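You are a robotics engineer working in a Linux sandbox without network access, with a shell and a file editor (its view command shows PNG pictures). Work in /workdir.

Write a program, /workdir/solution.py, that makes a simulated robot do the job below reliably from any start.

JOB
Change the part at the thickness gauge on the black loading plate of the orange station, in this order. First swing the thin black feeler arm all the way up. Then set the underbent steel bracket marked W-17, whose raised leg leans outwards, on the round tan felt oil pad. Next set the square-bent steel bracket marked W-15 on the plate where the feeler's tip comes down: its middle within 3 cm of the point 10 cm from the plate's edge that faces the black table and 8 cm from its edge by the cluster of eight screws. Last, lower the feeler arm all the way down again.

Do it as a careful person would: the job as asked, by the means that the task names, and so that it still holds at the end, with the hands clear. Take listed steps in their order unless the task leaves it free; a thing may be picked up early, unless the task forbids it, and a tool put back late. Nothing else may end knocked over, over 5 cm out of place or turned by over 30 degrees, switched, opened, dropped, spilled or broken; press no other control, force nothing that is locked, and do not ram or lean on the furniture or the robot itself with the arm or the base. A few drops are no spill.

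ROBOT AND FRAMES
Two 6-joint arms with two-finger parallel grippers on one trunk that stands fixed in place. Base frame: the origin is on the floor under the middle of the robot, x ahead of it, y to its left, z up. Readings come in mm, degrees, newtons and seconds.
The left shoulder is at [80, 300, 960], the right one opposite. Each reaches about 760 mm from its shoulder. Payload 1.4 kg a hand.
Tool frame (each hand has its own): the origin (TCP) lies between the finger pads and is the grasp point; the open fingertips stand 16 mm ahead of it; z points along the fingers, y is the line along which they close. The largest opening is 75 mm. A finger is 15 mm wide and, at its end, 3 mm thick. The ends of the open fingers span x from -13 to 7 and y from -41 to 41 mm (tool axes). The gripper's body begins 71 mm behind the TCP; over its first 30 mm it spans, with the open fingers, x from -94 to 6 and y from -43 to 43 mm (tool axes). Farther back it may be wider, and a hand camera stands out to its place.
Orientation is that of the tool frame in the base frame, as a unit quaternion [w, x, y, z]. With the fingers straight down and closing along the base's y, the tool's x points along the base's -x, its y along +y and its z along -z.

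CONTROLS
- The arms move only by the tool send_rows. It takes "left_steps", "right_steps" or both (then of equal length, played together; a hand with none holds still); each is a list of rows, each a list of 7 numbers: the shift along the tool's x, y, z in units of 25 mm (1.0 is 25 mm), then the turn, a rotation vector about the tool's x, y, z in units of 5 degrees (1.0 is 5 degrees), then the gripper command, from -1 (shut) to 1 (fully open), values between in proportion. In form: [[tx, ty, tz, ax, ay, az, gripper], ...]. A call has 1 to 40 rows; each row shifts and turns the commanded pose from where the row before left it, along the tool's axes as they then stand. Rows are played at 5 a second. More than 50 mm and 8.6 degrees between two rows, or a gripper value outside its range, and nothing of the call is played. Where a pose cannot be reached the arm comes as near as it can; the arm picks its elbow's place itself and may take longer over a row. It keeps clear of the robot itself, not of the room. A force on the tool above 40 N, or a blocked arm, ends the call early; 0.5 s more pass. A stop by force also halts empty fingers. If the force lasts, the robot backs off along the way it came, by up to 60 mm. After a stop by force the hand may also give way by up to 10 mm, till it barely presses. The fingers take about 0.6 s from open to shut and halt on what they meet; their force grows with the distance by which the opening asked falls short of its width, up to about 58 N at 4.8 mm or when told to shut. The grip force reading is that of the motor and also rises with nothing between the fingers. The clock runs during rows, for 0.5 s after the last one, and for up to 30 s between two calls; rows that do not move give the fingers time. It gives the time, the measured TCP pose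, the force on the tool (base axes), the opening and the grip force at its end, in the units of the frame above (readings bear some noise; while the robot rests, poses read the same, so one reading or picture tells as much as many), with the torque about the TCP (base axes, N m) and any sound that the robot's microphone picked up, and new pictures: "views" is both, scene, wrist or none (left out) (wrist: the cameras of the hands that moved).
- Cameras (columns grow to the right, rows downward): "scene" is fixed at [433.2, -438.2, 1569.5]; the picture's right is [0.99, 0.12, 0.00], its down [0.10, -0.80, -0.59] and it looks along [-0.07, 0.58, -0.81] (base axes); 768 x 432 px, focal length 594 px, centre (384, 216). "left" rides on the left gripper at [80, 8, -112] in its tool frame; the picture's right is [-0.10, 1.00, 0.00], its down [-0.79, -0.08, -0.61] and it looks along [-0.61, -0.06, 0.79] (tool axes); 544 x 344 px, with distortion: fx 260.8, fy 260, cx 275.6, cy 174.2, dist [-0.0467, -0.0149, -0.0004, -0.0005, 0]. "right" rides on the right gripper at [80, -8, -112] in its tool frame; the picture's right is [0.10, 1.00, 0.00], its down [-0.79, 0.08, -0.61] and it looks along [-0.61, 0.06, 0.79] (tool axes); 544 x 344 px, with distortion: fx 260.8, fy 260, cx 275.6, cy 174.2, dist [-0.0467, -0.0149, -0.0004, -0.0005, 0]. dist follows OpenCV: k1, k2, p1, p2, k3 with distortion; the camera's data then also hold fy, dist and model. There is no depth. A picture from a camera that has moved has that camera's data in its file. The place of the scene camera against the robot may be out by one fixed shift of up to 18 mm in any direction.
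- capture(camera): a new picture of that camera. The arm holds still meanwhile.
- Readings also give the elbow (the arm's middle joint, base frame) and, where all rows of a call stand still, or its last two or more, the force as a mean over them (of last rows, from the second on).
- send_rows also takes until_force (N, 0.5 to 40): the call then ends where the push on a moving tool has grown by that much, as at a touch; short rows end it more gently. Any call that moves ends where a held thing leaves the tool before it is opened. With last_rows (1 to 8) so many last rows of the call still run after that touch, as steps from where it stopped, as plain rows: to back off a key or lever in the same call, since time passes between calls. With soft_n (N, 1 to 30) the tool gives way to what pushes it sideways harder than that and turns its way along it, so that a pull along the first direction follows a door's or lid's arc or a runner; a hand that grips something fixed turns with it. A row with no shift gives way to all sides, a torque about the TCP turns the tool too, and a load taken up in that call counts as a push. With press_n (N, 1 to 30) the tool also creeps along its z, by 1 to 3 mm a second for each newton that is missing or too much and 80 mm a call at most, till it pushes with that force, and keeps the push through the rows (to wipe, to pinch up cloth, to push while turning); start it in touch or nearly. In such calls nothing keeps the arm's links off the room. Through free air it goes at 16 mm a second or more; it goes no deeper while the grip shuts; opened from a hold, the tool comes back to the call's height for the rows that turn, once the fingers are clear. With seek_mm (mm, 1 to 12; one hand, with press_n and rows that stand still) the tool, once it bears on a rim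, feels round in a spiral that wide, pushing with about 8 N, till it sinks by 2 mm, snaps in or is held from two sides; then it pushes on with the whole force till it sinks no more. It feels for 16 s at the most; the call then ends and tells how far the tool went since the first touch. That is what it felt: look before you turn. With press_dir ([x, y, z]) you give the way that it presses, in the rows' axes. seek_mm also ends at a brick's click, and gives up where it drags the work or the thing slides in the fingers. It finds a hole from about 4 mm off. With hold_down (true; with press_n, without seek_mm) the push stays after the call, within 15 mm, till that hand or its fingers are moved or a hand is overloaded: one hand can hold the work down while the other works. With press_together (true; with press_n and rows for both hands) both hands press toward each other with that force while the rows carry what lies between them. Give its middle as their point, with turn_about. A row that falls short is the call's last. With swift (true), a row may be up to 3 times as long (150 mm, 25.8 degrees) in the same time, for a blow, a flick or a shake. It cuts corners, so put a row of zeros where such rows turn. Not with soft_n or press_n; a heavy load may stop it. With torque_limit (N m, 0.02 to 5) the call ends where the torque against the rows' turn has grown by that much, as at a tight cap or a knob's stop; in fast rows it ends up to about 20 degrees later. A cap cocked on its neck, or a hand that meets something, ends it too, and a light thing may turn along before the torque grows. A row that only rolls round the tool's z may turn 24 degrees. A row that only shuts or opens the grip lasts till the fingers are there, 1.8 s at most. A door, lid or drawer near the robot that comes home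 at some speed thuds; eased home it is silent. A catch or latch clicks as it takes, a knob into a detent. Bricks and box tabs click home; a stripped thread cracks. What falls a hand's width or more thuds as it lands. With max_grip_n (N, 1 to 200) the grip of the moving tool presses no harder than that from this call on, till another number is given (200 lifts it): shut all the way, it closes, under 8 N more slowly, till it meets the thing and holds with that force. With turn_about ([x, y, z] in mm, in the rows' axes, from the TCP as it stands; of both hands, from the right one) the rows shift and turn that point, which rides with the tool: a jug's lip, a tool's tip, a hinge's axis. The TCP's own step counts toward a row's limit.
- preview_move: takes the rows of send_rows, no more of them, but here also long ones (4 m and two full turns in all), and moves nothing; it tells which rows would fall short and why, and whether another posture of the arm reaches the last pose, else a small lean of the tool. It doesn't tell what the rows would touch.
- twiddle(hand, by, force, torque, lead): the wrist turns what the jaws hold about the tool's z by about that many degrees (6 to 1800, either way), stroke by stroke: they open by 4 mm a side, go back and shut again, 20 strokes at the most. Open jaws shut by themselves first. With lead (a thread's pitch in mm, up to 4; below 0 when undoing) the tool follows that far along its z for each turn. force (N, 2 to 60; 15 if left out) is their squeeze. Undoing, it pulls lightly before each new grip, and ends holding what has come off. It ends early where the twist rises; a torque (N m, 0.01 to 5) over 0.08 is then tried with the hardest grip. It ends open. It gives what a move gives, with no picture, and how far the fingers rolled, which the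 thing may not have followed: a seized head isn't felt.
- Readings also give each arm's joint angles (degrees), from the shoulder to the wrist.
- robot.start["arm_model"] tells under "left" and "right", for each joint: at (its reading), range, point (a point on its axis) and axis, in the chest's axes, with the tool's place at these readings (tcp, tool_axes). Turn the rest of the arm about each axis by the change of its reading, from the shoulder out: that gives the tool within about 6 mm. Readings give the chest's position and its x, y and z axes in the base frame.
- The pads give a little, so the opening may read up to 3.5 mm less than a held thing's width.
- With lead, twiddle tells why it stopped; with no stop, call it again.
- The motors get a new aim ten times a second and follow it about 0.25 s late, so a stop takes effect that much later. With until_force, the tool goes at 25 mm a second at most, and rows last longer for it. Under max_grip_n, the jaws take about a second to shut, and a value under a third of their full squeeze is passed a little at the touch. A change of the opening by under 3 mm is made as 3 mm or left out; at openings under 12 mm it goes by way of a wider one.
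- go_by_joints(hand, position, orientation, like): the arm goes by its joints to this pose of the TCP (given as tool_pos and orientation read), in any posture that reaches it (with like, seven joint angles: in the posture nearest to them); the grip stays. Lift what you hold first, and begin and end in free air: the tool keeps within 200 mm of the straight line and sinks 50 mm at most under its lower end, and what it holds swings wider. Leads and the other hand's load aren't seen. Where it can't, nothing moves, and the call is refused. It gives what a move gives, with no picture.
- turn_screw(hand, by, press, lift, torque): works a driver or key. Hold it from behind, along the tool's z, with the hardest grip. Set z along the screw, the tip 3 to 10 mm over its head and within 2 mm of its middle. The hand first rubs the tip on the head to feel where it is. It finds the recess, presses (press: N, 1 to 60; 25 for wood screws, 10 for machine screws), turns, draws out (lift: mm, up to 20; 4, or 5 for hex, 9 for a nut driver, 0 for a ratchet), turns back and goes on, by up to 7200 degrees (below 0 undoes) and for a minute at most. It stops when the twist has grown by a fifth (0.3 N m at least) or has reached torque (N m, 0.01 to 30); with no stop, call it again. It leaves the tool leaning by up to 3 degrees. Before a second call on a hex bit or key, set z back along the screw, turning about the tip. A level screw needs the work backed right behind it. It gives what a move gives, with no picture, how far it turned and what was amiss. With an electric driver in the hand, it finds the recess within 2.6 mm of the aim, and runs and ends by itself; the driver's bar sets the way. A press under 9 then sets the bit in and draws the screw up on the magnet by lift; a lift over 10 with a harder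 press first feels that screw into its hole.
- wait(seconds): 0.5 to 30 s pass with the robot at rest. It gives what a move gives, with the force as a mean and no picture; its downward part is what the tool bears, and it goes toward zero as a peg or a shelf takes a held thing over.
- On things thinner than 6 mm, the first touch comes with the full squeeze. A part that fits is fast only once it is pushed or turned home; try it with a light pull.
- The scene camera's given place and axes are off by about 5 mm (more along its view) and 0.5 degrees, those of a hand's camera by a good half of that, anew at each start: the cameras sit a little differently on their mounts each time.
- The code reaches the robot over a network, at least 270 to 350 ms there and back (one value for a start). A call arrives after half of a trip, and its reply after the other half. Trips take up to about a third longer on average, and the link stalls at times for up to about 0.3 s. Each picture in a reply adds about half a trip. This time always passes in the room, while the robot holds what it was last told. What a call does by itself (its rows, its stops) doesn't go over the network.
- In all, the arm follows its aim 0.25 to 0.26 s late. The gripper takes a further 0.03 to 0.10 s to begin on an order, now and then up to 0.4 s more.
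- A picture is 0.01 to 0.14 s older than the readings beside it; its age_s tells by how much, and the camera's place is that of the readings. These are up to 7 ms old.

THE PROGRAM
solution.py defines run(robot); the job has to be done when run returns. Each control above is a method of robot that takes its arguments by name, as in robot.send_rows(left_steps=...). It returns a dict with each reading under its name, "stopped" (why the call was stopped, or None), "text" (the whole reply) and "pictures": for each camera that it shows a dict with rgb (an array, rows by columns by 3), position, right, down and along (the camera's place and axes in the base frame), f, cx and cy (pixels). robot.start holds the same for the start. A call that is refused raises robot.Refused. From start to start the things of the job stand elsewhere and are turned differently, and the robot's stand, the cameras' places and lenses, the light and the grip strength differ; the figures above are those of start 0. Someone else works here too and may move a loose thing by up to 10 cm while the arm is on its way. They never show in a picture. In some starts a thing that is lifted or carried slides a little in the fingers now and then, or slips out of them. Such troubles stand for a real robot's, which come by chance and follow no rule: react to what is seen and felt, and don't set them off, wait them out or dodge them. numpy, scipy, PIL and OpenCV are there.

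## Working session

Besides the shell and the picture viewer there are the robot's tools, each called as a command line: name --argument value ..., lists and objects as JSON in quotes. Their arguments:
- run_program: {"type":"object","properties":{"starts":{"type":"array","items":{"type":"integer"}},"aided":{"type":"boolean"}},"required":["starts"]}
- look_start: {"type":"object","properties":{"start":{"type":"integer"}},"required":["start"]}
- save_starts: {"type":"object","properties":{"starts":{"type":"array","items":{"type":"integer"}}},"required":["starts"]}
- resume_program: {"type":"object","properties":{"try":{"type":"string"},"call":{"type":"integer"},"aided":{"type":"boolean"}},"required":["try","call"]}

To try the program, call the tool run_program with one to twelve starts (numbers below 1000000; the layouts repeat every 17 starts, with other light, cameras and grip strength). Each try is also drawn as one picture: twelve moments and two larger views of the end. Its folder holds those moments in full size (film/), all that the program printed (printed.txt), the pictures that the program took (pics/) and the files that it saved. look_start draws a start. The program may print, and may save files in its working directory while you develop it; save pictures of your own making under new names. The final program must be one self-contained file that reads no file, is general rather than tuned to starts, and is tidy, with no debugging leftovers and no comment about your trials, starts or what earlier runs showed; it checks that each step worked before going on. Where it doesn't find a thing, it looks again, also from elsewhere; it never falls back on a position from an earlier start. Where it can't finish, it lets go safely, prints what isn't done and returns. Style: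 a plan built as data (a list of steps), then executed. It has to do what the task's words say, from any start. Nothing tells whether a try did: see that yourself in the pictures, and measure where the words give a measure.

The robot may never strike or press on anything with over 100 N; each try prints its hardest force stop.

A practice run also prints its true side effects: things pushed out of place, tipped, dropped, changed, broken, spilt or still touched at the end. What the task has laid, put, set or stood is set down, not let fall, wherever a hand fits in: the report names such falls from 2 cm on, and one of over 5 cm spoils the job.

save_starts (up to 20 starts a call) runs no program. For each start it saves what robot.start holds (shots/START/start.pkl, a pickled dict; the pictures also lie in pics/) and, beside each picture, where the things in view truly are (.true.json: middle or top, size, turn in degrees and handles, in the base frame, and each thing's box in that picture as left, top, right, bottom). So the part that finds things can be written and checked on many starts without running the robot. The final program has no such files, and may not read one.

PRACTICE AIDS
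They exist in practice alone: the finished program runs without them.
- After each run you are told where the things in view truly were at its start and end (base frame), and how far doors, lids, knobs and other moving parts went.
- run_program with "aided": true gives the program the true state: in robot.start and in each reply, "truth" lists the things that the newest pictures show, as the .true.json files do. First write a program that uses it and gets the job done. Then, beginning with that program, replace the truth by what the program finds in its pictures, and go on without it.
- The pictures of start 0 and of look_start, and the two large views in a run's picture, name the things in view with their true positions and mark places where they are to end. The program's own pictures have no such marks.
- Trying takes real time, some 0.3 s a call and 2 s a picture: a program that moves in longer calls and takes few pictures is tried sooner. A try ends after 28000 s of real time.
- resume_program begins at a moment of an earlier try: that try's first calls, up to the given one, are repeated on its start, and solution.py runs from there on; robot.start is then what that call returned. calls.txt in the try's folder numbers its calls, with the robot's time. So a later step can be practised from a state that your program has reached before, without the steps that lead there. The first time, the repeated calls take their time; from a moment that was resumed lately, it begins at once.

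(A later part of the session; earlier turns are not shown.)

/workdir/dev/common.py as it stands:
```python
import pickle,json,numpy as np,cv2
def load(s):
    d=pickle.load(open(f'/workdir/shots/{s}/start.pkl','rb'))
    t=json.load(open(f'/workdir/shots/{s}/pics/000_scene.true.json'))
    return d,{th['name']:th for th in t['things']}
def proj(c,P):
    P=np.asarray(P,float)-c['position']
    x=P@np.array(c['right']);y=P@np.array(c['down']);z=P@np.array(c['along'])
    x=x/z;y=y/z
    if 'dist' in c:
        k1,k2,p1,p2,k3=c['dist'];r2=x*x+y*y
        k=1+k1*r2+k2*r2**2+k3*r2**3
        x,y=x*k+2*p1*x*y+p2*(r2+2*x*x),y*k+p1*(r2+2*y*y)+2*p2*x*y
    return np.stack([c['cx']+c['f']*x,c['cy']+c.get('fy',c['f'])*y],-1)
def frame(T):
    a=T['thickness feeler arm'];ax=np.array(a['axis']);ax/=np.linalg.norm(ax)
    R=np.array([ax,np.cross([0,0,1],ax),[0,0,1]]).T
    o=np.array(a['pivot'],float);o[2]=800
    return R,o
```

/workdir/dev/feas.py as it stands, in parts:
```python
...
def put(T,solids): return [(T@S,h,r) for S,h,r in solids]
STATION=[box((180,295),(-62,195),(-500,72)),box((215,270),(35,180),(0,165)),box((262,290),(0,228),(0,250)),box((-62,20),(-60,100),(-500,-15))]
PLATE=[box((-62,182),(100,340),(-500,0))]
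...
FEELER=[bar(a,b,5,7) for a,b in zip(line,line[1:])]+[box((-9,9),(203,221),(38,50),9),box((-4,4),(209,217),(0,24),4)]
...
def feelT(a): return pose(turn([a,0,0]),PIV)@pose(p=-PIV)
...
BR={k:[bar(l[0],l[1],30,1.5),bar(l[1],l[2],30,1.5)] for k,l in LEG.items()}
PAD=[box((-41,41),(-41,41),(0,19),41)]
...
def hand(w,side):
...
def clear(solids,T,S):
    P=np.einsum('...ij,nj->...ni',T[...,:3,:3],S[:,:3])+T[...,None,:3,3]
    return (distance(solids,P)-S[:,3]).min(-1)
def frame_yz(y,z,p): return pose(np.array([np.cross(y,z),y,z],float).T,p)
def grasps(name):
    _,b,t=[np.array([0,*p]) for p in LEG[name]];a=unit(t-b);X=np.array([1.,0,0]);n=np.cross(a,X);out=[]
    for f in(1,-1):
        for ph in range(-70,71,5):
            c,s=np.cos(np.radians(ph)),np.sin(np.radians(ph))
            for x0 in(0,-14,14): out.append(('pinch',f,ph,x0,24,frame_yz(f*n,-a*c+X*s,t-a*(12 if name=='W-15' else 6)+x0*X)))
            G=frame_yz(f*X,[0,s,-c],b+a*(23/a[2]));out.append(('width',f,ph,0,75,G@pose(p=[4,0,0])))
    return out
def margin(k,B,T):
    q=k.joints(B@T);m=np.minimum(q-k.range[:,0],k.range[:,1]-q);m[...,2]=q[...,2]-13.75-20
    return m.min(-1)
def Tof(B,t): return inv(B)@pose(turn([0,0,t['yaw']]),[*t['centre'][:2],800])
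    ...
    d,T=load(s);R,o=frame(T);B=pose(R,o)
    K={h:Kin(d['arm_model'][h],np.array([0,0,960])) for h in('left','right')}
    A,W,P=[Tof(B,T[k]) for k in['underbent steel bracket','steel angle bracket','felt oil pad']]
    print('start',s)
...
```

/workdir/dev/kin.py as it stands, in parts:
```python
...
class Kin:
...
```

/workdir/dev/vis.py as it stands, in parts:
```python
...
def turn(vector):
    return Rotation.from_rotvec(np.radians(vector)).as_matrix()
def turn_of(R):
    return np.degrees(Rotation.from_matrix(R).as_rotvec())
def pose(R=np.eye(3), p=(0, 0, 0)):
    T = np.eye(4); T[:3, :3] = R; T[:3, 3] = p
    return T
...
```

```bash
cd /workdir/dev; cat > feas2.py <<'E'
from feas import *
bp=np.array([(x,23.5,z,1.5) for x in range(-30,31,6) for z in(2,20,38)]+[(x,y,1.5,1.5) for x in(-29,0,29) for y in(-24,-12,0,12)])
Y=[(y,du,dv) for y in range(0,360,10) for du in range(-18,19,6) for dv in range(-18,19,6) if np.hypot(du,dv)<=19]
YT=np.array([pose(turn([0,0,y]),[13+du,200+dv,0]) for y,du,dv in Y]);c=clear(FEELER[:-1],YT,bp);c=np.minimum(c,clear(FEELER,YT,bp[:33]))
keep=[]
for y in range(0,360,10):
    i=[i for i in range(len(Y)) if Y[i][0]==y and c[i]>10]
    if i: keep.append(min(i,key=lambda i:np.hypot(*Y[i][1:])))
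print([Y[i] for i in keep]);YT=YT[keep];Y=[Y[i] for i in keep]
for s in range(17):
    d,T=load(s);R,o=frame(T);B=pose(R,o)
    K={h:Kin(d['arm_model'][h],np.array([0,0,960])) for h in('left','right')}
    A,W,P=[Tof(B,T[k]) for k in['underbent steel bracket','steel angle bracket','felt oil pad']]
    print('start',s,W[:2,3],turn_of(W[:3,:3])[2].round(),P[:2,3])
    name='W-15'
    for fa in(40,0):
        obs=STATION+put(feelT(fa),FEELER)+put(P@pose(p=[0,0,3]),PAD)+(put(A,BR['W-17']) if fa==0 else [])
        obs2=STATION+put(feelT(40),FEELER)+put(P@pose(p=[0,0,3]),PAD)
        for h,k in K.items():
            res={}
            for kind,f,ph,x0,w,G in grasps(name):
              for al in([0] if kind=='width' else [0,-15,15,-30,30,-45,45]):
                piv=(W@G)[:3,3];S0=pose(turn([0,0,al]),piv)@pose(p=-piv)@W
                Ts=np.array([S0@G,pose(p=[0,0,20])@S0@G,S0@G@pose(p=[0,0,-45])]);m=margin(k,B,Ts).min()
                if m<3: continue
                H=hand(w+abs(al)*.6,1 if h=='left' else -1);c=min(clear(obs,Ts,H).min(),clear(PLATE,Ts,H).min()+12)
                if al: c=min(c,clear(obs,S0,bp)+8)
                if c<0: continue
                H=hand(w,1 if h=='left' else -1)
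                Tp=np.stack([YT@G,pose(p=[0,0,20])@YT@G],1);mp=margin(k,B,Tp).min(1);cp=clear(obs2,Tp[:,0],H)
                sc=np.minimum(np.minimum(mp,cp),min(m,c));i=sc.argmax();key=kind[0]+str(abs(al))
                if sc[i]>res.get(key,(-9,))[0]: res[key]=(round(sc[i]),f'a{al} f{f} ph{ph} x{x0} m{m:.0f} c{c:.0f} yaw{Y[i][0]} mp{mp[i]:.0f} cp{cp[i]:.0f}')
            print('   ',fa,h[0],{k:v[0] for k,v in sorted(res.items())},max(res.values())[1] if res else '')
E
time python3 feas2.py
```

```text
[(0, 0, 18), (10, 0, 18), (20, 0, 18), (30, -6, 18), (50, -18, 6), (60, -12, 12), (70, -12, 6), (80, -12, 6), (90, -12, 0), (100, -12, 0), (110, -18, 0), (210, 18, 0), (220, 12, 0), (230, 6, 0), (240, 0, 0), (250, 0, 0), (260, 0, 0), (270, 0, 0), (280, 0, 0), (290, 0, 0), (300, 0, 0), (310, 0, 0), (320, 0, 6), (330, 0, 6), (340, 0, 12), (350, 0, 12)]
start 0 [ 87.7 134.4] 42.0 [147.8 287.8]
    40 l {'p15': 10, 'p30': 15, 'p45': 24, 'w0': 5} a45 f-1 ph-40 x14 m24 c24 yaw50 mp48 cp38
    40 r {'p45': 5, 'w0': 5} a0 f1 ph-55 x0 m54 c5 yaw0 mp17 cp46
    0 l {'p15': 10, 'p30': 15, 'p45': 24, 'w0': 9} a45 f-1 ph-40 x14 m24 c24 yaw50 mp48 cp38
    0 r {'p0': 20, 'p15': 26, 'p30': 26, 'p45': 26, 'w0': 18} a-45 f1 ph50 x14 m51 c26 yaw0 mp75 cp52
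start 1 [127.3 172.5] -92.0 [153.4 292. ]
    40 l {'p0': 0, 'p30': 0} a30 f1 ph60 x14 m43 c0 yaw0 mp14 cp52
    40 r {} 
    0 l {'p0': 0, 'p30': 0} a30 f1 ph55 x14 m35 c0 yaw0 mp14 cp53
    0 r {} 
start 2 [130.8 154.9] 99.0 [112.4 296.3]
    40 l {'p0': 24, 'p15': 24, 'p30': 26, 'p45': 24} a30 f-1 ph-50 x-14 m47 c26 yaw70 mp66 cp33
    40 r {'p15': 15, 'p30': 26, 'p45': 24} a30 f-1 ph-50 x-14 m30 c26 yaw110 mp42 cp26
    0 l {'p0': 8, 'p15': 11, 'p30': 9, 'p45': 10} a15 f-1 ph-35 x-14 m24 c11 yaw10 mp21 cp35
    0 r {'p15': 7, 'p30': 9, 'p45': 8} a30 f-1 ph-40 x-14 m9 c9 yaw80 mp15 cp15
start 3 [123.7 150.6] -92.0 [152.  242.5]
    40 l {'p0': 0, 'p15': 4, 'p30': 4, 'p45': 0} a30 f1 ph50 x14 m24 c4 yaw0 mp7 cp52
    40 r {'p30': 4, 'p45': 0, 'w0': 9} a0 f-1 ph45 x0 m10 c9 yaw250 mp66 cp14
    0 l {'p0': 0, 'p15': 4, 'p30': 4, 'p45': 0} a30 f1 ph50 x14 m24 c4 yaw0 mp7 cp52
    0 r {'p30': 4, 'p45': 0} a30 f1 ph60 x14 m5 c4 yaw0 mp55 cp52
start 4 [105.4 150.6] 112.0 [141.4 264.5]
    40 l {'p0': 26, 'p15': 25, 'p30': 24, 'p45': 22} a0 f-1 ph-50 x0 m51 c26 yaw50 mp47 cp33
    40 r {'p0': 5, 'p15': 19, 'p30': 15} a15 f-1 ph-55 x0 m23 c19 yaw100 mp32 cp48
    0 l {'p0': 24, 'p15': 24, 'p30': 24, 'p45': 24} a45 f-1 ph-45 x14 m26 c24 yaw50 mp50 cp40
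    0 r {'p15': 17, 'p30': 20, 'p45': 26, 'w0': 19} a45 f-1 ph-50 x0 m35 c26 yaw100 mp30 cp39
start 5 [ 72.8 152. ] 71.0 [130.8 260.9]
    40 l {'p0': 17, 'p15': 25, 'p30': 19, 'p45': 16} a15 f-1 ph-50 x14 m44 c25 yaw50 mp47 cp33
    40 r {'p30': 4, 'p45': 15} a45 f-1 ph-55 x14 m24 c15 yaw100 mp34 cp62
    0 l {'p0': 17, 'p15': 19, 'p30': 17, 'p45': 13, 'w0': 4} a15 f-1 ph-40 x14 m26 c19 yaw30 mp21 cp24
    0 r {'p30': 8, 'p45': 11, 'w0': 14} a0 f1 ph-35 x0 m18 c14 yaw20 mp19 cp43
start 6 [101.8 131.5] -64.0 [149.9 265.9]
    40 l {'p0': 26, 'p15': 26, 'p30': 19, 'p45': 7} a15 f1 ph50 x-14 m32 c26 yaw250 mp56 cp33
    40 r {'p0': 16, 'p15': 26, 'p30': 26, 'p45': 18} a30 f1 ph50 x-14 m35 c26 yaw0 mp71 cp54
    0 l {'p0': 25, 'p15': 22, 'p30': 12, 'p45': 7} a0 f1 ph45 x-14 m28 c25 yaw250 mp50 cp38
    0 r {'p0': 5, 'p15': 17, 'p45': 8} a15 f1 ph50 x-14 m26 c17 yaw0 mp71 cp54
start 7 [ 94.  150.6] -16.0 [147.8 263.8]
    40 l {'p0': 10, 'p15': 26, 'p30': 26, 'p45': 26, 'w0': 13} a-45 f1 ph50 x0 m46 c26 yaw250 mp52 cp27
    40 r {'p0': 19, 'p15': 26, 'p30': 26, 'p45': 26} a-45 f1 ph50 x-14 m31 c26 yaw0 mp71 cp54
    0 l {'p0': 10, 'p15': 21, 'p30': 25, 'p45': 25, 'w0': 13} a-45 f1 ph45 x14 m35 c25 yaw290 mp53 cp27
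    0 r {'p0': 25, 'p15': 25, 'p30': 25, 'p45': 23} a0 f1 ph45 x-14 m45 c25 yaw0 mp78 cp53
start 8 [ 95.5 161.9] -89.0 [119.5 265.2]
    40 l {'p0': 24, 'p15': 24, 'p30': 25, 'p45': 26} a45 f1 ph50 x0 m53 c26 yaw260 mp69 cp32
    40 r {'p30': 19, 'p45': 26, 'w0': 9} a45 f1 ph50 x0 m32 c26 yaw0 mp71 cp48
    0 l {'p0': 24, 'p15': 24, 'p30': 24, 'p45': 25} a45 f1 ph45 x0 m46 c25 yaw260 mp67 cp31
    0 r {'p30': 14, 'p45': 20, 'w0': 12} a45 f1 ph45 x-14 m23 c20 yaw0 mp79 cp53
start 9 [ 49.5 130.1] -36.0 [141.4 260.2]
    40 l {'p0': 3, 'p15': 11, 'p30': 19, 'p45': 24, 'w0': 3} a-45 f1 ph50 x14 m37 c24 yaw260 mp53 cp26
    40 r {'p0': 3, 'p15': 14, 'p30': 19, 'p45': 15} a-30 f1 ph50 x14 m30 c19 yaw0 mp74 cp52
    0 l {'p0': 19, 'p15': 17, 'p30': 14, 'p45': 13, 'w0': 3} a0 f1 ph50 x0 m19 c23 yaw250 mp52 cp26
    0 r {'p0': 25, 'p15': 24, 'p30': 25, 'p45': 26} a45 f1 ph50 x14 m46 c26 yaw0 mp74 cp52
start 10 [145. 168.] -5.0 [145. 308.]
    40 l {'p0': 26, 'p15': 12, 'p30': 17, 'p45': 15} a0 f1 ph50 x-14 m38 c26 yaw260 mp64 cp29
    40 r {} 
    0 l {'p0': 22, 'p15': 12, 'p30': 17, 'p45': 15} a0 f1 ph25 x-14 m40 c22 yaw0 mp24 cp54
    0 r {} 
start 11 [ 83.4 154.1] 118.0 [125.9 308.3]
    40 l {'p0': 10, 'p15': 18, 'p30': 13, 'p45': 10} a-15 f-1 ph-55 x14 m52 c18 yaw70 mp64 cp40
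    40 r {'p0': 10, 'p15': 18} a-15 f-1 ph-55 x14 m30 c18 yaw90 mp28 cp62
    0 l {'p0': 25, 'p15': 23, 'p30': 20, 'p45': 18} a0 f-1 ph-45 x0 m27 c25 yaw60 mp57 cp26
    0 r {'p0': 25, 'p15': 24, 'p30': 26, 'p45': 26, 'w0': 15} a45 f-1 ph-50 x-14 m54 c26 yaw110 mp45 cp26
start 12 [ 63.6 130.1] -6.0 [130.8 248.2]
    40 l {'p15': 4, 'p30': 12, 'p45': 20, 'w0': 9} a-45 f1 ph50 x14 m34 c20 yaw250 mp48 cp22
    40 r {'p0': 1, 'p30': 12, 'p45': 20} a-45 f1 ph50 x14 m42 c20 yaw0 mp74 cp45
    0 l {'p15': 7, 'p30': 21, 'p45': 25, 'w0': 14} a-45 f1 ph45 x14 m25 c25 yaw290 mp53 cp27
    0 r {'p0': 26, 'p15': 26, 'p30': 26, 'p45': 23} a30 f1 ph50 x14 m36 c26 yaw0 mp74 cp45
start 13 [ 34.6 126.6] -121.0 [137.9 293.4]
    40 l {'p0': 11, 'p15': 10, 'p30': 12, 'p45': 9} a30 f1 ph50 x-14 m51 c12 yaw0 mp19 cp54
    40 r {'p45': 9} a45 f1 ph55 x-14 m28 c9 yaw0 mp60 cp55
    0 l {'p0': 17, 'p15': 14, 'p30': 16, 'p45': 22, 'w0': 14} a45 f1 ph35 x-14 m25 c22 yaw0 mp24 cp52
    0 r {'p15': 19, 'p30': 22, 'p45': 22, 'w0': 18} a-45 f-1 ph-40 x0 m41 c24 yaw110 mp51 cp22
start 14 [142.8 137.2] -75.0 [154.1 265.9]
    40 l {} 
    40 r {} 
    0 l {} 
    0 r {} 
start 15 [106.1 135.8] 94.0 [130.8 258.1]
    40 l {'p0': 18, 'p15': 26, 'p30': 23, 'p45': 11} a15 f-1 ph-50 x0 m33 c26 yaw50 mp51 cp31
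    40 r {'p15': 19, 'p30': 23, 'p45': 12} a30 f-1 ph-50 x14 m37 c23 yaw90 mp30 cp53
    0 l {'p0': 18, 'p15': 19, 'p30': 13, 'p45': 8} a15 f-1 ph-40 x14 m19 c20 yaw30 mp33 cp24
    0 r {'p15': 10, 'p30': 18, 'p45': 18, 'w0': 19} a0 f1 ph-50 x0 m46 c19 yaw10 mp39 cp38
start 16 [104. 126.] 28.0 [145. 296.]
    40 l {'p0': 5, 'p15': 24, 'p30': 24, 'p45': 24, 'w0': 19} a45 f-1 ph-35 x0 m72 c24 yaw10 mp35 cp35
    40 r {} 
    0 l {'p0': 24, 'p15': 24, 'p30': 24, 'p45': 24, 'w0': 19} a45 f-1 ph-35 x-14 m73 c24 yaw0 mp25 cp38
    0 r {} 
real	0m27.416s
user	0m27.484s
sys	0m0.101s
```

```bash
cd /workdir/dev; cat > feas3.py <<'E'
from feas import *
def turns(v): 
    v=np.asarray(v,float);T=np.tile(np.eye(4),(v[...,0].size,1,1));T[:,:3,:3]=turn(v.reshape(-1,3));return T.reshape(*v.shape[:-1],4,4)
def shifts(p):
    p=np.asarray(p,float);T=np.tile(np.eye(4),(*p.shape[:-1],1,1));T[...,:3,3]=p;return T
C=np.array(list(itertools.product((160,185),range(-75,76,15),range(-70,71,10),(0,180),(0,-20,20,-40,40))),float)
X,Yv,Z=np.eye(3)
G0=frame_yz(X,-Z,[0,0,0])
ang=np.array([0,10,20,30,42.])
G=shifts(np.c_[0*C[:,0],C[:,0],np.minimum(31,31+(C[:,0]-170)*.2)])[:,None]@turns(C[:,1,None]*Yv)[:,None]@turns((C[:,2,None]+C[:,4,None]*ang/40)[...,None]*X)@G0@turns(C[:,3,None]*Z)[:,None]@pose(p=[4,0,0])
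TT=np.array([feelT(a) for a in ang])@G
TT=np.concatenate([TT[:,:1]@pose(p=[0,0,-40]),TT,TT[:,-1:]@pose(p=[0,0,-40])],1)
for s in range(17):
    d,T=load(s);R,o=frame(T);B=pose(R,o)
    K={h:Kin(d['arm_model'][h],np.array([0,0,960])) for h in('left','right')}
    A,W,P=[Tof(B,T[k]) for k in['underbent steel bracket','steel angle bracket','felt oil pad']]
    print('start',s,o)
    obs=STATION+put(P,PAD)+put(A,BR['W-17'])+put(W,BR['W-15'])
    for h,k in K.items():
        m=margin(k,B,TT).min(1);i=np.nonzero(m>3)[0]
        if not len(i): print(h,'none');continue
        H=hand(30,1 if h=='left' else -1)
        c=np.minimum(clear(obs,TT[i,:3],H).min(1),clear(PLATE,TT[i,:3],H).min(1)+12)
        c=np.minimum(c,clear(FEELER[4:],G[i],hand(10,1)).min(1)+15)
        sc=np.minimum(m[i],c)
        for sl in (0,20,40):
            out=[]
            for be in (0,15,30,45,60,75):
                j=np.nonzero((abs(C[i,4])==sl)&(abs(C[i,1])==be))[0]
                if len(j): j=j[sc[j].argmax()];out.append(f'{sc[j]:.0f}{C[i[j]].astype(int).tolist()}'.replace(' ',''))
            print('  ',h[0],sl,*out)
E
time python3 feas3.py
```

```text
start 0 [ 628. -192.  800.]
   l 0 -15[185,-75,-60,180,0]
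   l 20 -16[185,-30,-70,0,-20] -13[185,45,-70,0,-20] -6[185,-60,-70,0,-20] 2[185,-75,-70,0,-20]
   l 40 2[185,0,-60,0,-40] 4[185,15,-60,0,-40] 4[185,-30,-50,0,-40] 3[185,-45,-60,0,-40] 3[185,-60,-50,0,-40] 3[185,-75,-40,0,-40]
   r 0 -32[160,0,-70,180,0] -11[160,-15,-50,180,0] 14[185,-30,-30,0,0] 20[185,-45,0,0,0] 20[185,-60,0,0,0] 15[160,-75,10,180,0]
   r 20 -13[160,0,-50,180,-20] 6[160,-15,-30,180,-20] 17[160,-30,-20,0,-20] 19[185,-45,10,0,-20] 20[185,-60,10,0,-20] 16[185,-75,20,180,-20]
   r 40 10[185,0,-50,0,-40] 8[160,-15,-30,0,-40] 19[160,-30,0,0,-40] 19[185,-45,30,0,-40] 20[185,-60,30,0,-40] 13[160,-75,20,180,-40]
start 1 [ 663. -157.  800.]
   l 0 -10[185,-75,-60,180,0]
   l 20 -5[185,-45,-70,0,-20] 2[185,-60,-70,0,-20] 2[185,-75,-70,0,-20]
   l 40 4[185,0,-60,0,-40] 4[185,15,-60,0,-40] 3[185,-30,-60,0,-40] 3[185,-45,-60,0,-40] 3[185,-60,-50,0,-40] 3[185,-75,-40,0,-40]
   r 0 19[185,-45,-10,0,0] 18[160,-60,0,180,0] 19[160,-75,10,180,0]
   r 20 19[185,-45,10,0,-20] 18[160,-60,-10,180,20] 19[160,-75,10,180,-20]
   r 40 19[185,-45,30,0,-40] 18[160,-60,30,0,-40] 16[160,-75,20,180,-40]
start 2 [ 593. -157.  800.]
   l 0 3[185,-60,-70,0,0] 8[185,-75,-60,0,0]
   l 20 -19[185,0,-70,0,-20] 7[185,-15,-60,0,-20] 5[185,-30,-60,0,-20] 3[185,-45,-60,0,-20] 3[160,-60,-50,0,-20] 7[185,-75,-40,0,-20]
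   l 40 11[185,0,-50,0,-40] 7[160,-15,-50,0,-40] 6[160,-30,-40,0,-40] 3[185,-45,-60,0,-40] 5[160,-60,-30,0,-40] 7[185,-75,-20,0,-40]
   r 0 8[160,-15,-40,180,0] 18[160,-30,-50,0,0] 16[160,-45,0,180,0] 10[160,-60,0,180,0] 6[160,-75,10,180,0]
   r 20 9[160,0,-50,180,-20] 12[160,-15,-40,0,-20] 19[160,-30,0,0,-20] 15[160,-45,0,0,-20] 10[160,-60,0,180,-20] 7[185,-75,20,180,-20]
   r 40 11[185,0,-50,180,-40] 11[160,-15,-20,0,-40] 19[160,-30,0,0,-40] 15[160,-45,0,0,-40] 10[160,-60,0,0,-40] 7[185,-75,20,180,-40]
start 3 [ 628. -192.  800.]
   l 0 -27[185,-75,-60,180,0]
   l 20 -16[185,-30,-70,0,-20] -13[185,45,-70,0,-20] -4[185,-60,-70,0,-20] -1[185,-75,-70,0,-20]
   l 40 -11[185,0,-60,0,-40] -9[185,15,-60,0,-40] -7[185,30,-60,0,-40] -8[185,45,-60,0,-40] -4[185,-60,-70,0,-40] 3[185,-75,-40,0,-40]
   r 0 -23[160,0,-70,180,0] -5[160,-15,-50,180,0] 14[185,-30,-30,0,0] 20[185,-45,0,0,0] 20[185,-60,0,0,0] 15[160,-75,10,180,0]
   r 20 -6[160,0,-50,180,-20] 7[160,-15,-40,180,-20] 17[160,-30,-20,0,-20] 19[185,-45,10,0,-20] 20[185,-60,10,0,-20] 16[185,-75,20,180,-20]
   r 40 11[160,0,-40,180,-40] 8[160,-15,-30,0,-40] 19[160,-30,0,0,-40] 19[185,-45,30,0,-40] 20[185,-60,30,0,-40] 13[160,-75,20,180,-40]
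start 4 [ 628. -122.  800.]
   l 0 0[185,-60,-70,0,0] 3[185,-75,-60,0,0]
   l 20 -19[185,0,-70,0,-20] -16[185,-15,-70,0,-20] 5[185,-30,-60,0,-20] 3[185,-45,-60,0,-20] 3[185,-60,-50,0,-20] 10[160,-75,-40,0,-20]
   l 40 5[185,0,-50,0,-40] 6[185,-15,-50,0,-40] 5[185,-30,-40,0,-40] 3[185,-45,-60,0,-40] 5[160,-60,-30,0,-40] 12[160,-75,-20,0,-40]
   r 0 13[160,-30,-40,0,0] 20[185,-45,0,0,0] 19[185,-60,10,180,0] 17[160,-75,10,180,0]
   r 20 15[160,-30,-30,0,-20] 19[185,-45,10,0,-20] 18[160,-60,-10,180,20] 19[160,-75,20,180,-20]
   r 40 15[160,-30,-10,0,-40] 19[185,-45,30,0,-40] 14[160,-60,30,0,-40] 19[160,-75,20,180,-40]
start 5 [ 663. -157.  800.]
   l 0 -24[160,-75,-70,180,0]
   l 20 -7[185,-45,-70,0,-20] -2[185,-60,-70,0,-20] 1[185,-75,-60,0,-20]
   l 40 5[185,0,-60,0,-40] 6[185,-15,-60,0,-40] 4[185,-30,-60,0,-40] 3[185,-45,-60,0,-40] 3[185,-60,-50,0,-40] 3[185,-75,-40,0,-40]
   r 0 19[185,-45,-10,0,0] 18[160,-60,0,180,0] 19[160,-75,10,180,0]
   r 20 19[185,-45,10,0,-20] 18[160,-60,-10,180,20] 19[160,-75,10,180,-20]
   r 40 19[185,-45,30,0,-40] 18[160,-60,30,0,-40] 16[160,-75,20,180,-40]
start 6 [ 628. -192.  800.]
   l 0 -11[185,-75,-60,180,0]
   l 20 -10[185,-30,-70,0,-20] -1[185,-45,-70,0,-20] 2[185,-60,-70,0,-20] 2[185,-75,-70,0,-20]
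   l 40 4[160,0,-60,0,-40] 6[160,-15,-60,0,-40] 4[185,-30,-60,0,-40] 3[185,-45,-60,0,-40] 3[185,-60,-50,0,-40] 3[185,-75,-40,0,-40]
   r 0 -23[160,0,-70,180,0] -3[160,-15,-50,180,0] 18[160,-30,-50,0,0] 18[160,-45,0,0,0] 18[160,-60,0,0,0] 15[160,-75,10,180,0]
   r 20 -6[160,0,-50,180,-20] 7[160,-15,-50,0,-20] 17[160,-30,-20,0,-20] 18[160,-45,0,0,-20] 18[160,-60,0,0,-20] 15[160,-75,10,180,-20]
   r 40 11[160,0,-50,0,-40] 8[160,-15,-30,0,-40] 19[160,-30,0,0,-40] 18[160,-45,0,0,-40] 18[160,-60,10,0,-40] 13[160,-75,20,180,-40]
start 7 [ 628. -192.  800.]
   l 0 -11[185,-75,-60,180,0]
   l 20 -10[185,-30,-70,0,-20] -1[185,-45,-70,0,-20] 2[185,-60,-70,0,-20] 2[185,-75,-70,0,-20]
   l 40 6[185,0,-60,0,-40] 7[185,-15,-60,0,-40] 4[185,-30,-60,0,-40] 3[185,-45,-60,0,-40] 3[185,-60,-50,0,-40] 3[185,-75,-40,0,-40]
   r 0 -23[160,0,-70,180,0] -8[160,-15,-50,180,0] 18[160,-30,-50,0,0] 18[160,-45,0,0,0] 18[160,-60,0,0,0] 15[160,-75,10,180,0]
   r 20 -6[160,0,-50,180,-20] 7[160,-15,-50,0,-20] 17[160,-30,-20,0,-20] 18[160,-45,0,0,-20] 18[160,-60,0,0,-20] 16[185,-75,20,180,-20]
   r 40 11[160,0,-50,0,-40] 8[160,-15,-30,0,-40] 19[160,-30,0,0,-40] 18[160,-45,0,0,-40] 18[160,-60,10,0,-40] 13[160,-75,20,180,-40]
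start 8 [ 593. -157.  800.]
   l 0 -7[185,-60,-70,0,0] -2[185,-75,-60,0,0]
   l 20 -19[185,0,-70,0,-20] 2[185,-15,-60,0,-20] 3[185,-30,-60,0,-20] 0[185,-45,-60,0,-20] 3[185,-60,-50,0,-20] 7[185,-75,-40,0,-20]
   l 40 7[185,0,-40,0,-40] 7[185,-15,-40,0,-40] 6[160,-30,-40,0,-40] 3[185,-45,-50,0,-40] 5[160,-60,-30,0,-40] 8[160,-75,-30,0,-40]
   r 0 8[160,-15,-40,180,0] 17[160,-30,-20,0,0] 20[185,-45,0,0,0] 19[185,-60,10,180,0] 8[160,-75,10,180,0]
   r 20 -6[160,0,-50,180,-20] 7[185,-15,-30,180,-20] 19[160,-30,0,0,-20] 19[185,-45,10,0,-20] 18[160,-60,-10,180,20] 16[160,-75,20,180,-20]
   r 40 11[160,0,-40,180,-40] 11[160,-15,-20,0,-40] 19[160,-30,0,0,-40] 19[185,-45,30,0,-40] 17[160,-60,30,0,-40] 16[160,-75,20,180,-40]
start 9 [ 628. -192.  800.]
   l 0 -21[185,-75,-60,180,0]
   l 20 -10[185,-30,-70,0,-20] -1[185,-45,-70,0,-20] 2[185,-60,-70,0,-20] 2[185,-75,-70,0,-20]
   l 40 6[185,0,-60,0,-40] 7[185,-15,-60,0,-40] 4[185,-30,-60,0,-40] 3[185,-45,-60,0,-40] 3[185,-60,-50,0,-40] 3[185,-75,-40,0,-40]
   r 0 -26[160,0,-70,180,0] -8[160,-15,-50,180,0] 14[185,-30,-30,0,0] 20[185,-45,0,0,0] 20[185,-60,0,0,0] 15[160,-75,10,180,0]
   r 20 -9[160,0,-50,180,-20] 6[160,-15,-30,180,-20] 15[160,-30,-30,0,-20] 19[185,-45,10,0,-20] 20[185,-60,10,0,-20] 16[185,-75,20,180,-20]
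   r 40 10[185,0,-50,0,-40] 8[160,-15,-30,0,-40] 15[160,-30,0,0,-40] 19[185,-45,30,0,-40] 20[185,-60,30,0,-40] 13[160,-75,20,180,-40]
start 10 [630. 308. 800.]
   l 0 6[185,0,-60,0,0] 7[185,-15,-60,0,0] 10[160,-30,-60,0,0] 12[160,-45,-60,0,0] 9[160,-60,-60,0,0] 6[185,-75,-50,0,0]
   l 20 12[160,0,-50,0,-20] 12[160,-15,-40,0,-20] 12[160,-30,-40,0,-20] 9[160,-45,-40,0,-20] 6[160,60,-30,0,-20] 6[185,-75,-20,0,-20]
   l 40 11[160,0,-50,0,-40] 11[160,-15,-20,0,-40] 12[160,-30,-20,0,-40] 9[185,-45,-10,0,-40] 5[185,-60,-10,0,-40] 6[185,-75,-20,0,-40]
right none
start 11 [ 628. -192.  800.]
   l 0 -13[185,-75,-60,180,0]
   l 20 -10[185,-30,-70,0,-20] -7[185,-45,-70,0,-20] -5[185,-60,-70,0,-20] -8[160,75,-70,0,-20]
   l 40 -8[185,0,-60,0,-40] -7[185,-15,-60,0,-40] -6[185,-30,-60,0,-40] -7[185,45,-60,0,-40] -0[160,-60,-50,0,-40] 3[185,-75,-40,0,-40]
   r 0 -23[160,0,-70,180,0] -9[160,-15,-50,180,0] 16[160,-30,-40,0,0] 20[185,-45,0,0,0] 20[185,-60,0,0,0] 15[160,-75,10,180,0]
   r 20 -6[160,0,-50,180,-20] 7[185,-15,-40,180,-20] 17[160,-30,-20,0,-20] 19[185,-45,10,0,-20] 20[185,-60,10,0,-20] 16[185,-75,20,180,-20]
   r 40 11[160,0,-40,180,-40] 8[160,-15,-30,0,-40] 19[160,-30,0,0,-40] 19[185,-45,30,0,-40] 20[185,-60,30,0,-40] 13[160,-75,20,180,-40]
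start 12 [ 628. -192.  800.]
   l 0 -13[185,-75,-60,180,0]
   l 20 -10[185,-30,-70,0,-20] -1[185,-45,-70,0,-20] 2[185,-60,-70,0,-20] 2[185,-75,-60,0,-20]
   l 40 6[185,0,-60,0,-40] 7[185,-15,-60,0,-40] 4[185,-30,-60,0,-40] 3[185,-45,-60,0,-40] 3[185,-60,-50,0,-40] 3[185,-75,-40,0,-40]
   r 0 -23[160,0,-70,180,0] -11[160,-15,-50,180,0] 14[185,-30,-30,0,0] 20[185,-45,0,0,0] 20[185,-60,0,0,0] 15[160,-75,10,180,0]
   r 20 -8[160,0,-50,180,-20] 7[160,-15,-50,0,-20] 14[185,-30,-10,0,-20] 19[185,-45,10,0,-20] 20[185,-60,10,0,-20] 16[185,-75,20,180,-20]
   r 40 11[160,0,-50,0,-40] 8[160,-15,-30,0,-40] 14[185,-30,10,0,-40] 19[185,-45,30,0,-40] 20[185,-60,30,0,-40] 13[160,-75,20,180,-40]
start 13 [ 593. -157.  800.]
   l 0 -6[185,-60,-70,0,0] -2[185,-75,-60,0,0]
   l 20 -19[185,0,-70,0,-20] -16[185,-15,-70,0,-20] -11[160,-30,-60,0,-20] -7[185,-45,-60,0,-20] -3[185,-60,-60,0,-20] 7[185,-75,-40,0,-20]
   l 40 7[185,0,-40,0,-40] 7[185,-15,-40,0,-40] 6[160,-30,-40,0,-40] 3[185,-45,-40,0,-40] 5[160,-60,-30,0,-40] 8[160,-75,-30,0,-40]
   r 0 -1[160,-15,-40,180,0] 17[160,-30,-20,0,0] 20[185,-45,0,0,0] 19[185,-60,10,180,0] 8[160,-75,10,180,0]
   r 20 -7[160,0,-50,180,-20] 7[185,-15,-40,0,-20] 19[160,-30,0,0,-20] 19[185,-45,10,0,-20] 16[160,-60,20,0,-20] 14[185,-75,30,180,-20]
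   r 40 10[160,0,-30,180,-40] 11[160,-15,-20,0,-40] 19[160,-30,0,0,-40] 19[185,-45,30,0,-40] 17[160,-60,30,0,-40] 14[185,-75,30,180,-40]
start 14 [ 628. -192.  800.]
   l 0 -13[185,-75,-60,180,0]
   l 20 -16[185,-30,-70,0,-20] -13[185,45,-70,0,-20] -5[185,-60,-70,0,-20] 2[185,-75,-70,0,-20]
   l 40 -9[185,0,-60,0,-40] 3[185,-15,-50,0,-40] 4[185,-30,-50,0,-40] 3[185,-45,-50,0,-40] 3[185,-60,-50,0,-40] 3[185,-75,-40,0,-40]
   r 0 -23[160,0,-70,180,0] -13[160,-15,-60,180,0] 17[160,-30,-40,0,0] 20[185,-45,0,0,0] 20[185,-60,0,0,0] 15[160,-75,10,180,0]
   r 20 -12[160,0,-60,180,-20] 7[160,-15,-50,0,-20] 17[160,-30,-20,0,-20] 19[185,-45,10,0,-20] 20[185,-60,10,0,-20] 16[185,-75,20,180,-20]
   r 40 11[160,0,-50,0,-40] 8[160,-15,-30,0,-40] 19[160,-30,0,0,-40] 19[185,-45,30,0,-40] 20[185,-60,30,0,-40] 13[160,-75,20,180,-40]
start 15 [ 628. -192.  800.]
   l 0 -13[185,-75,-60,180,0]
   l 20 -10[185,-30,-70,0,-20] -1[185,-45,-70,0,-20] 2[185,-60,-70,0,-20] 2[185,-75,-60,0,-20]
   l 40 -5[185,0,-60,0,-40] 3[185,-15,-50,0,-40] 4[185,-30,-50,0,-40] 3[185,-45,-60,0,-40] 3[185,-60,-50,0,-40] 3[185,-75,-40,0,-40]
   r 0 -23[160,0,-70,180,0] -11[160,-15,-50,180,0] 17[160,-30,-40,0,0] 20[185,-45,0,0,0] 20[185,-60,0,0,0] 15[160,-75,10,180,0]
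   r 20 -8[160,0,-50,180,-20] 7[160,-15,-50,0,-20] 17[160,-30,-20,0,-20] 19[185,-45,10,0,-20] 20[185,-60,10,0,-20] 16[185,-75,20,180,-20]
   r 40 11[160,0,-50,0,-40] 8[160,-15,-30,0,-40] 19[160,-30,0,0,-40] 19[185,-45,30,0,-40] 20[185,-60,30,0,-40] 13[160,-75,20,180,-40]
start 16 [630. 258. 800.]
   l 0 4[160,0,-60,0,0] 6[160,-15,-60,0,0] 10[160,-30,-60,0,0] 12[160,-45,-60,0,0] 17[160,-60,-50,0,0] 12[185,-75,-50,0,0]
   l 20 14[160,0,-40,0,-20] 12[160,-15,-40,0,-20] 12[160,-30,-40,0,-20] 12[160,-45,-40,0,-20] 17[160,-60,-30,0,-20] 11[160,-75,-30,0,-20]
   l 40 13[160,0,-20,0,-40] 11[160,-15,-20,0,-40] 12[160,-30,-20,0,-40] 11[160,-45,-20,0,-40] 12[160,-60,-20,0,-40] 8[160,-75,-30,0,-40]
right none
real	0m4.842s
user	0m4.731s
sys	0m0.228s
```

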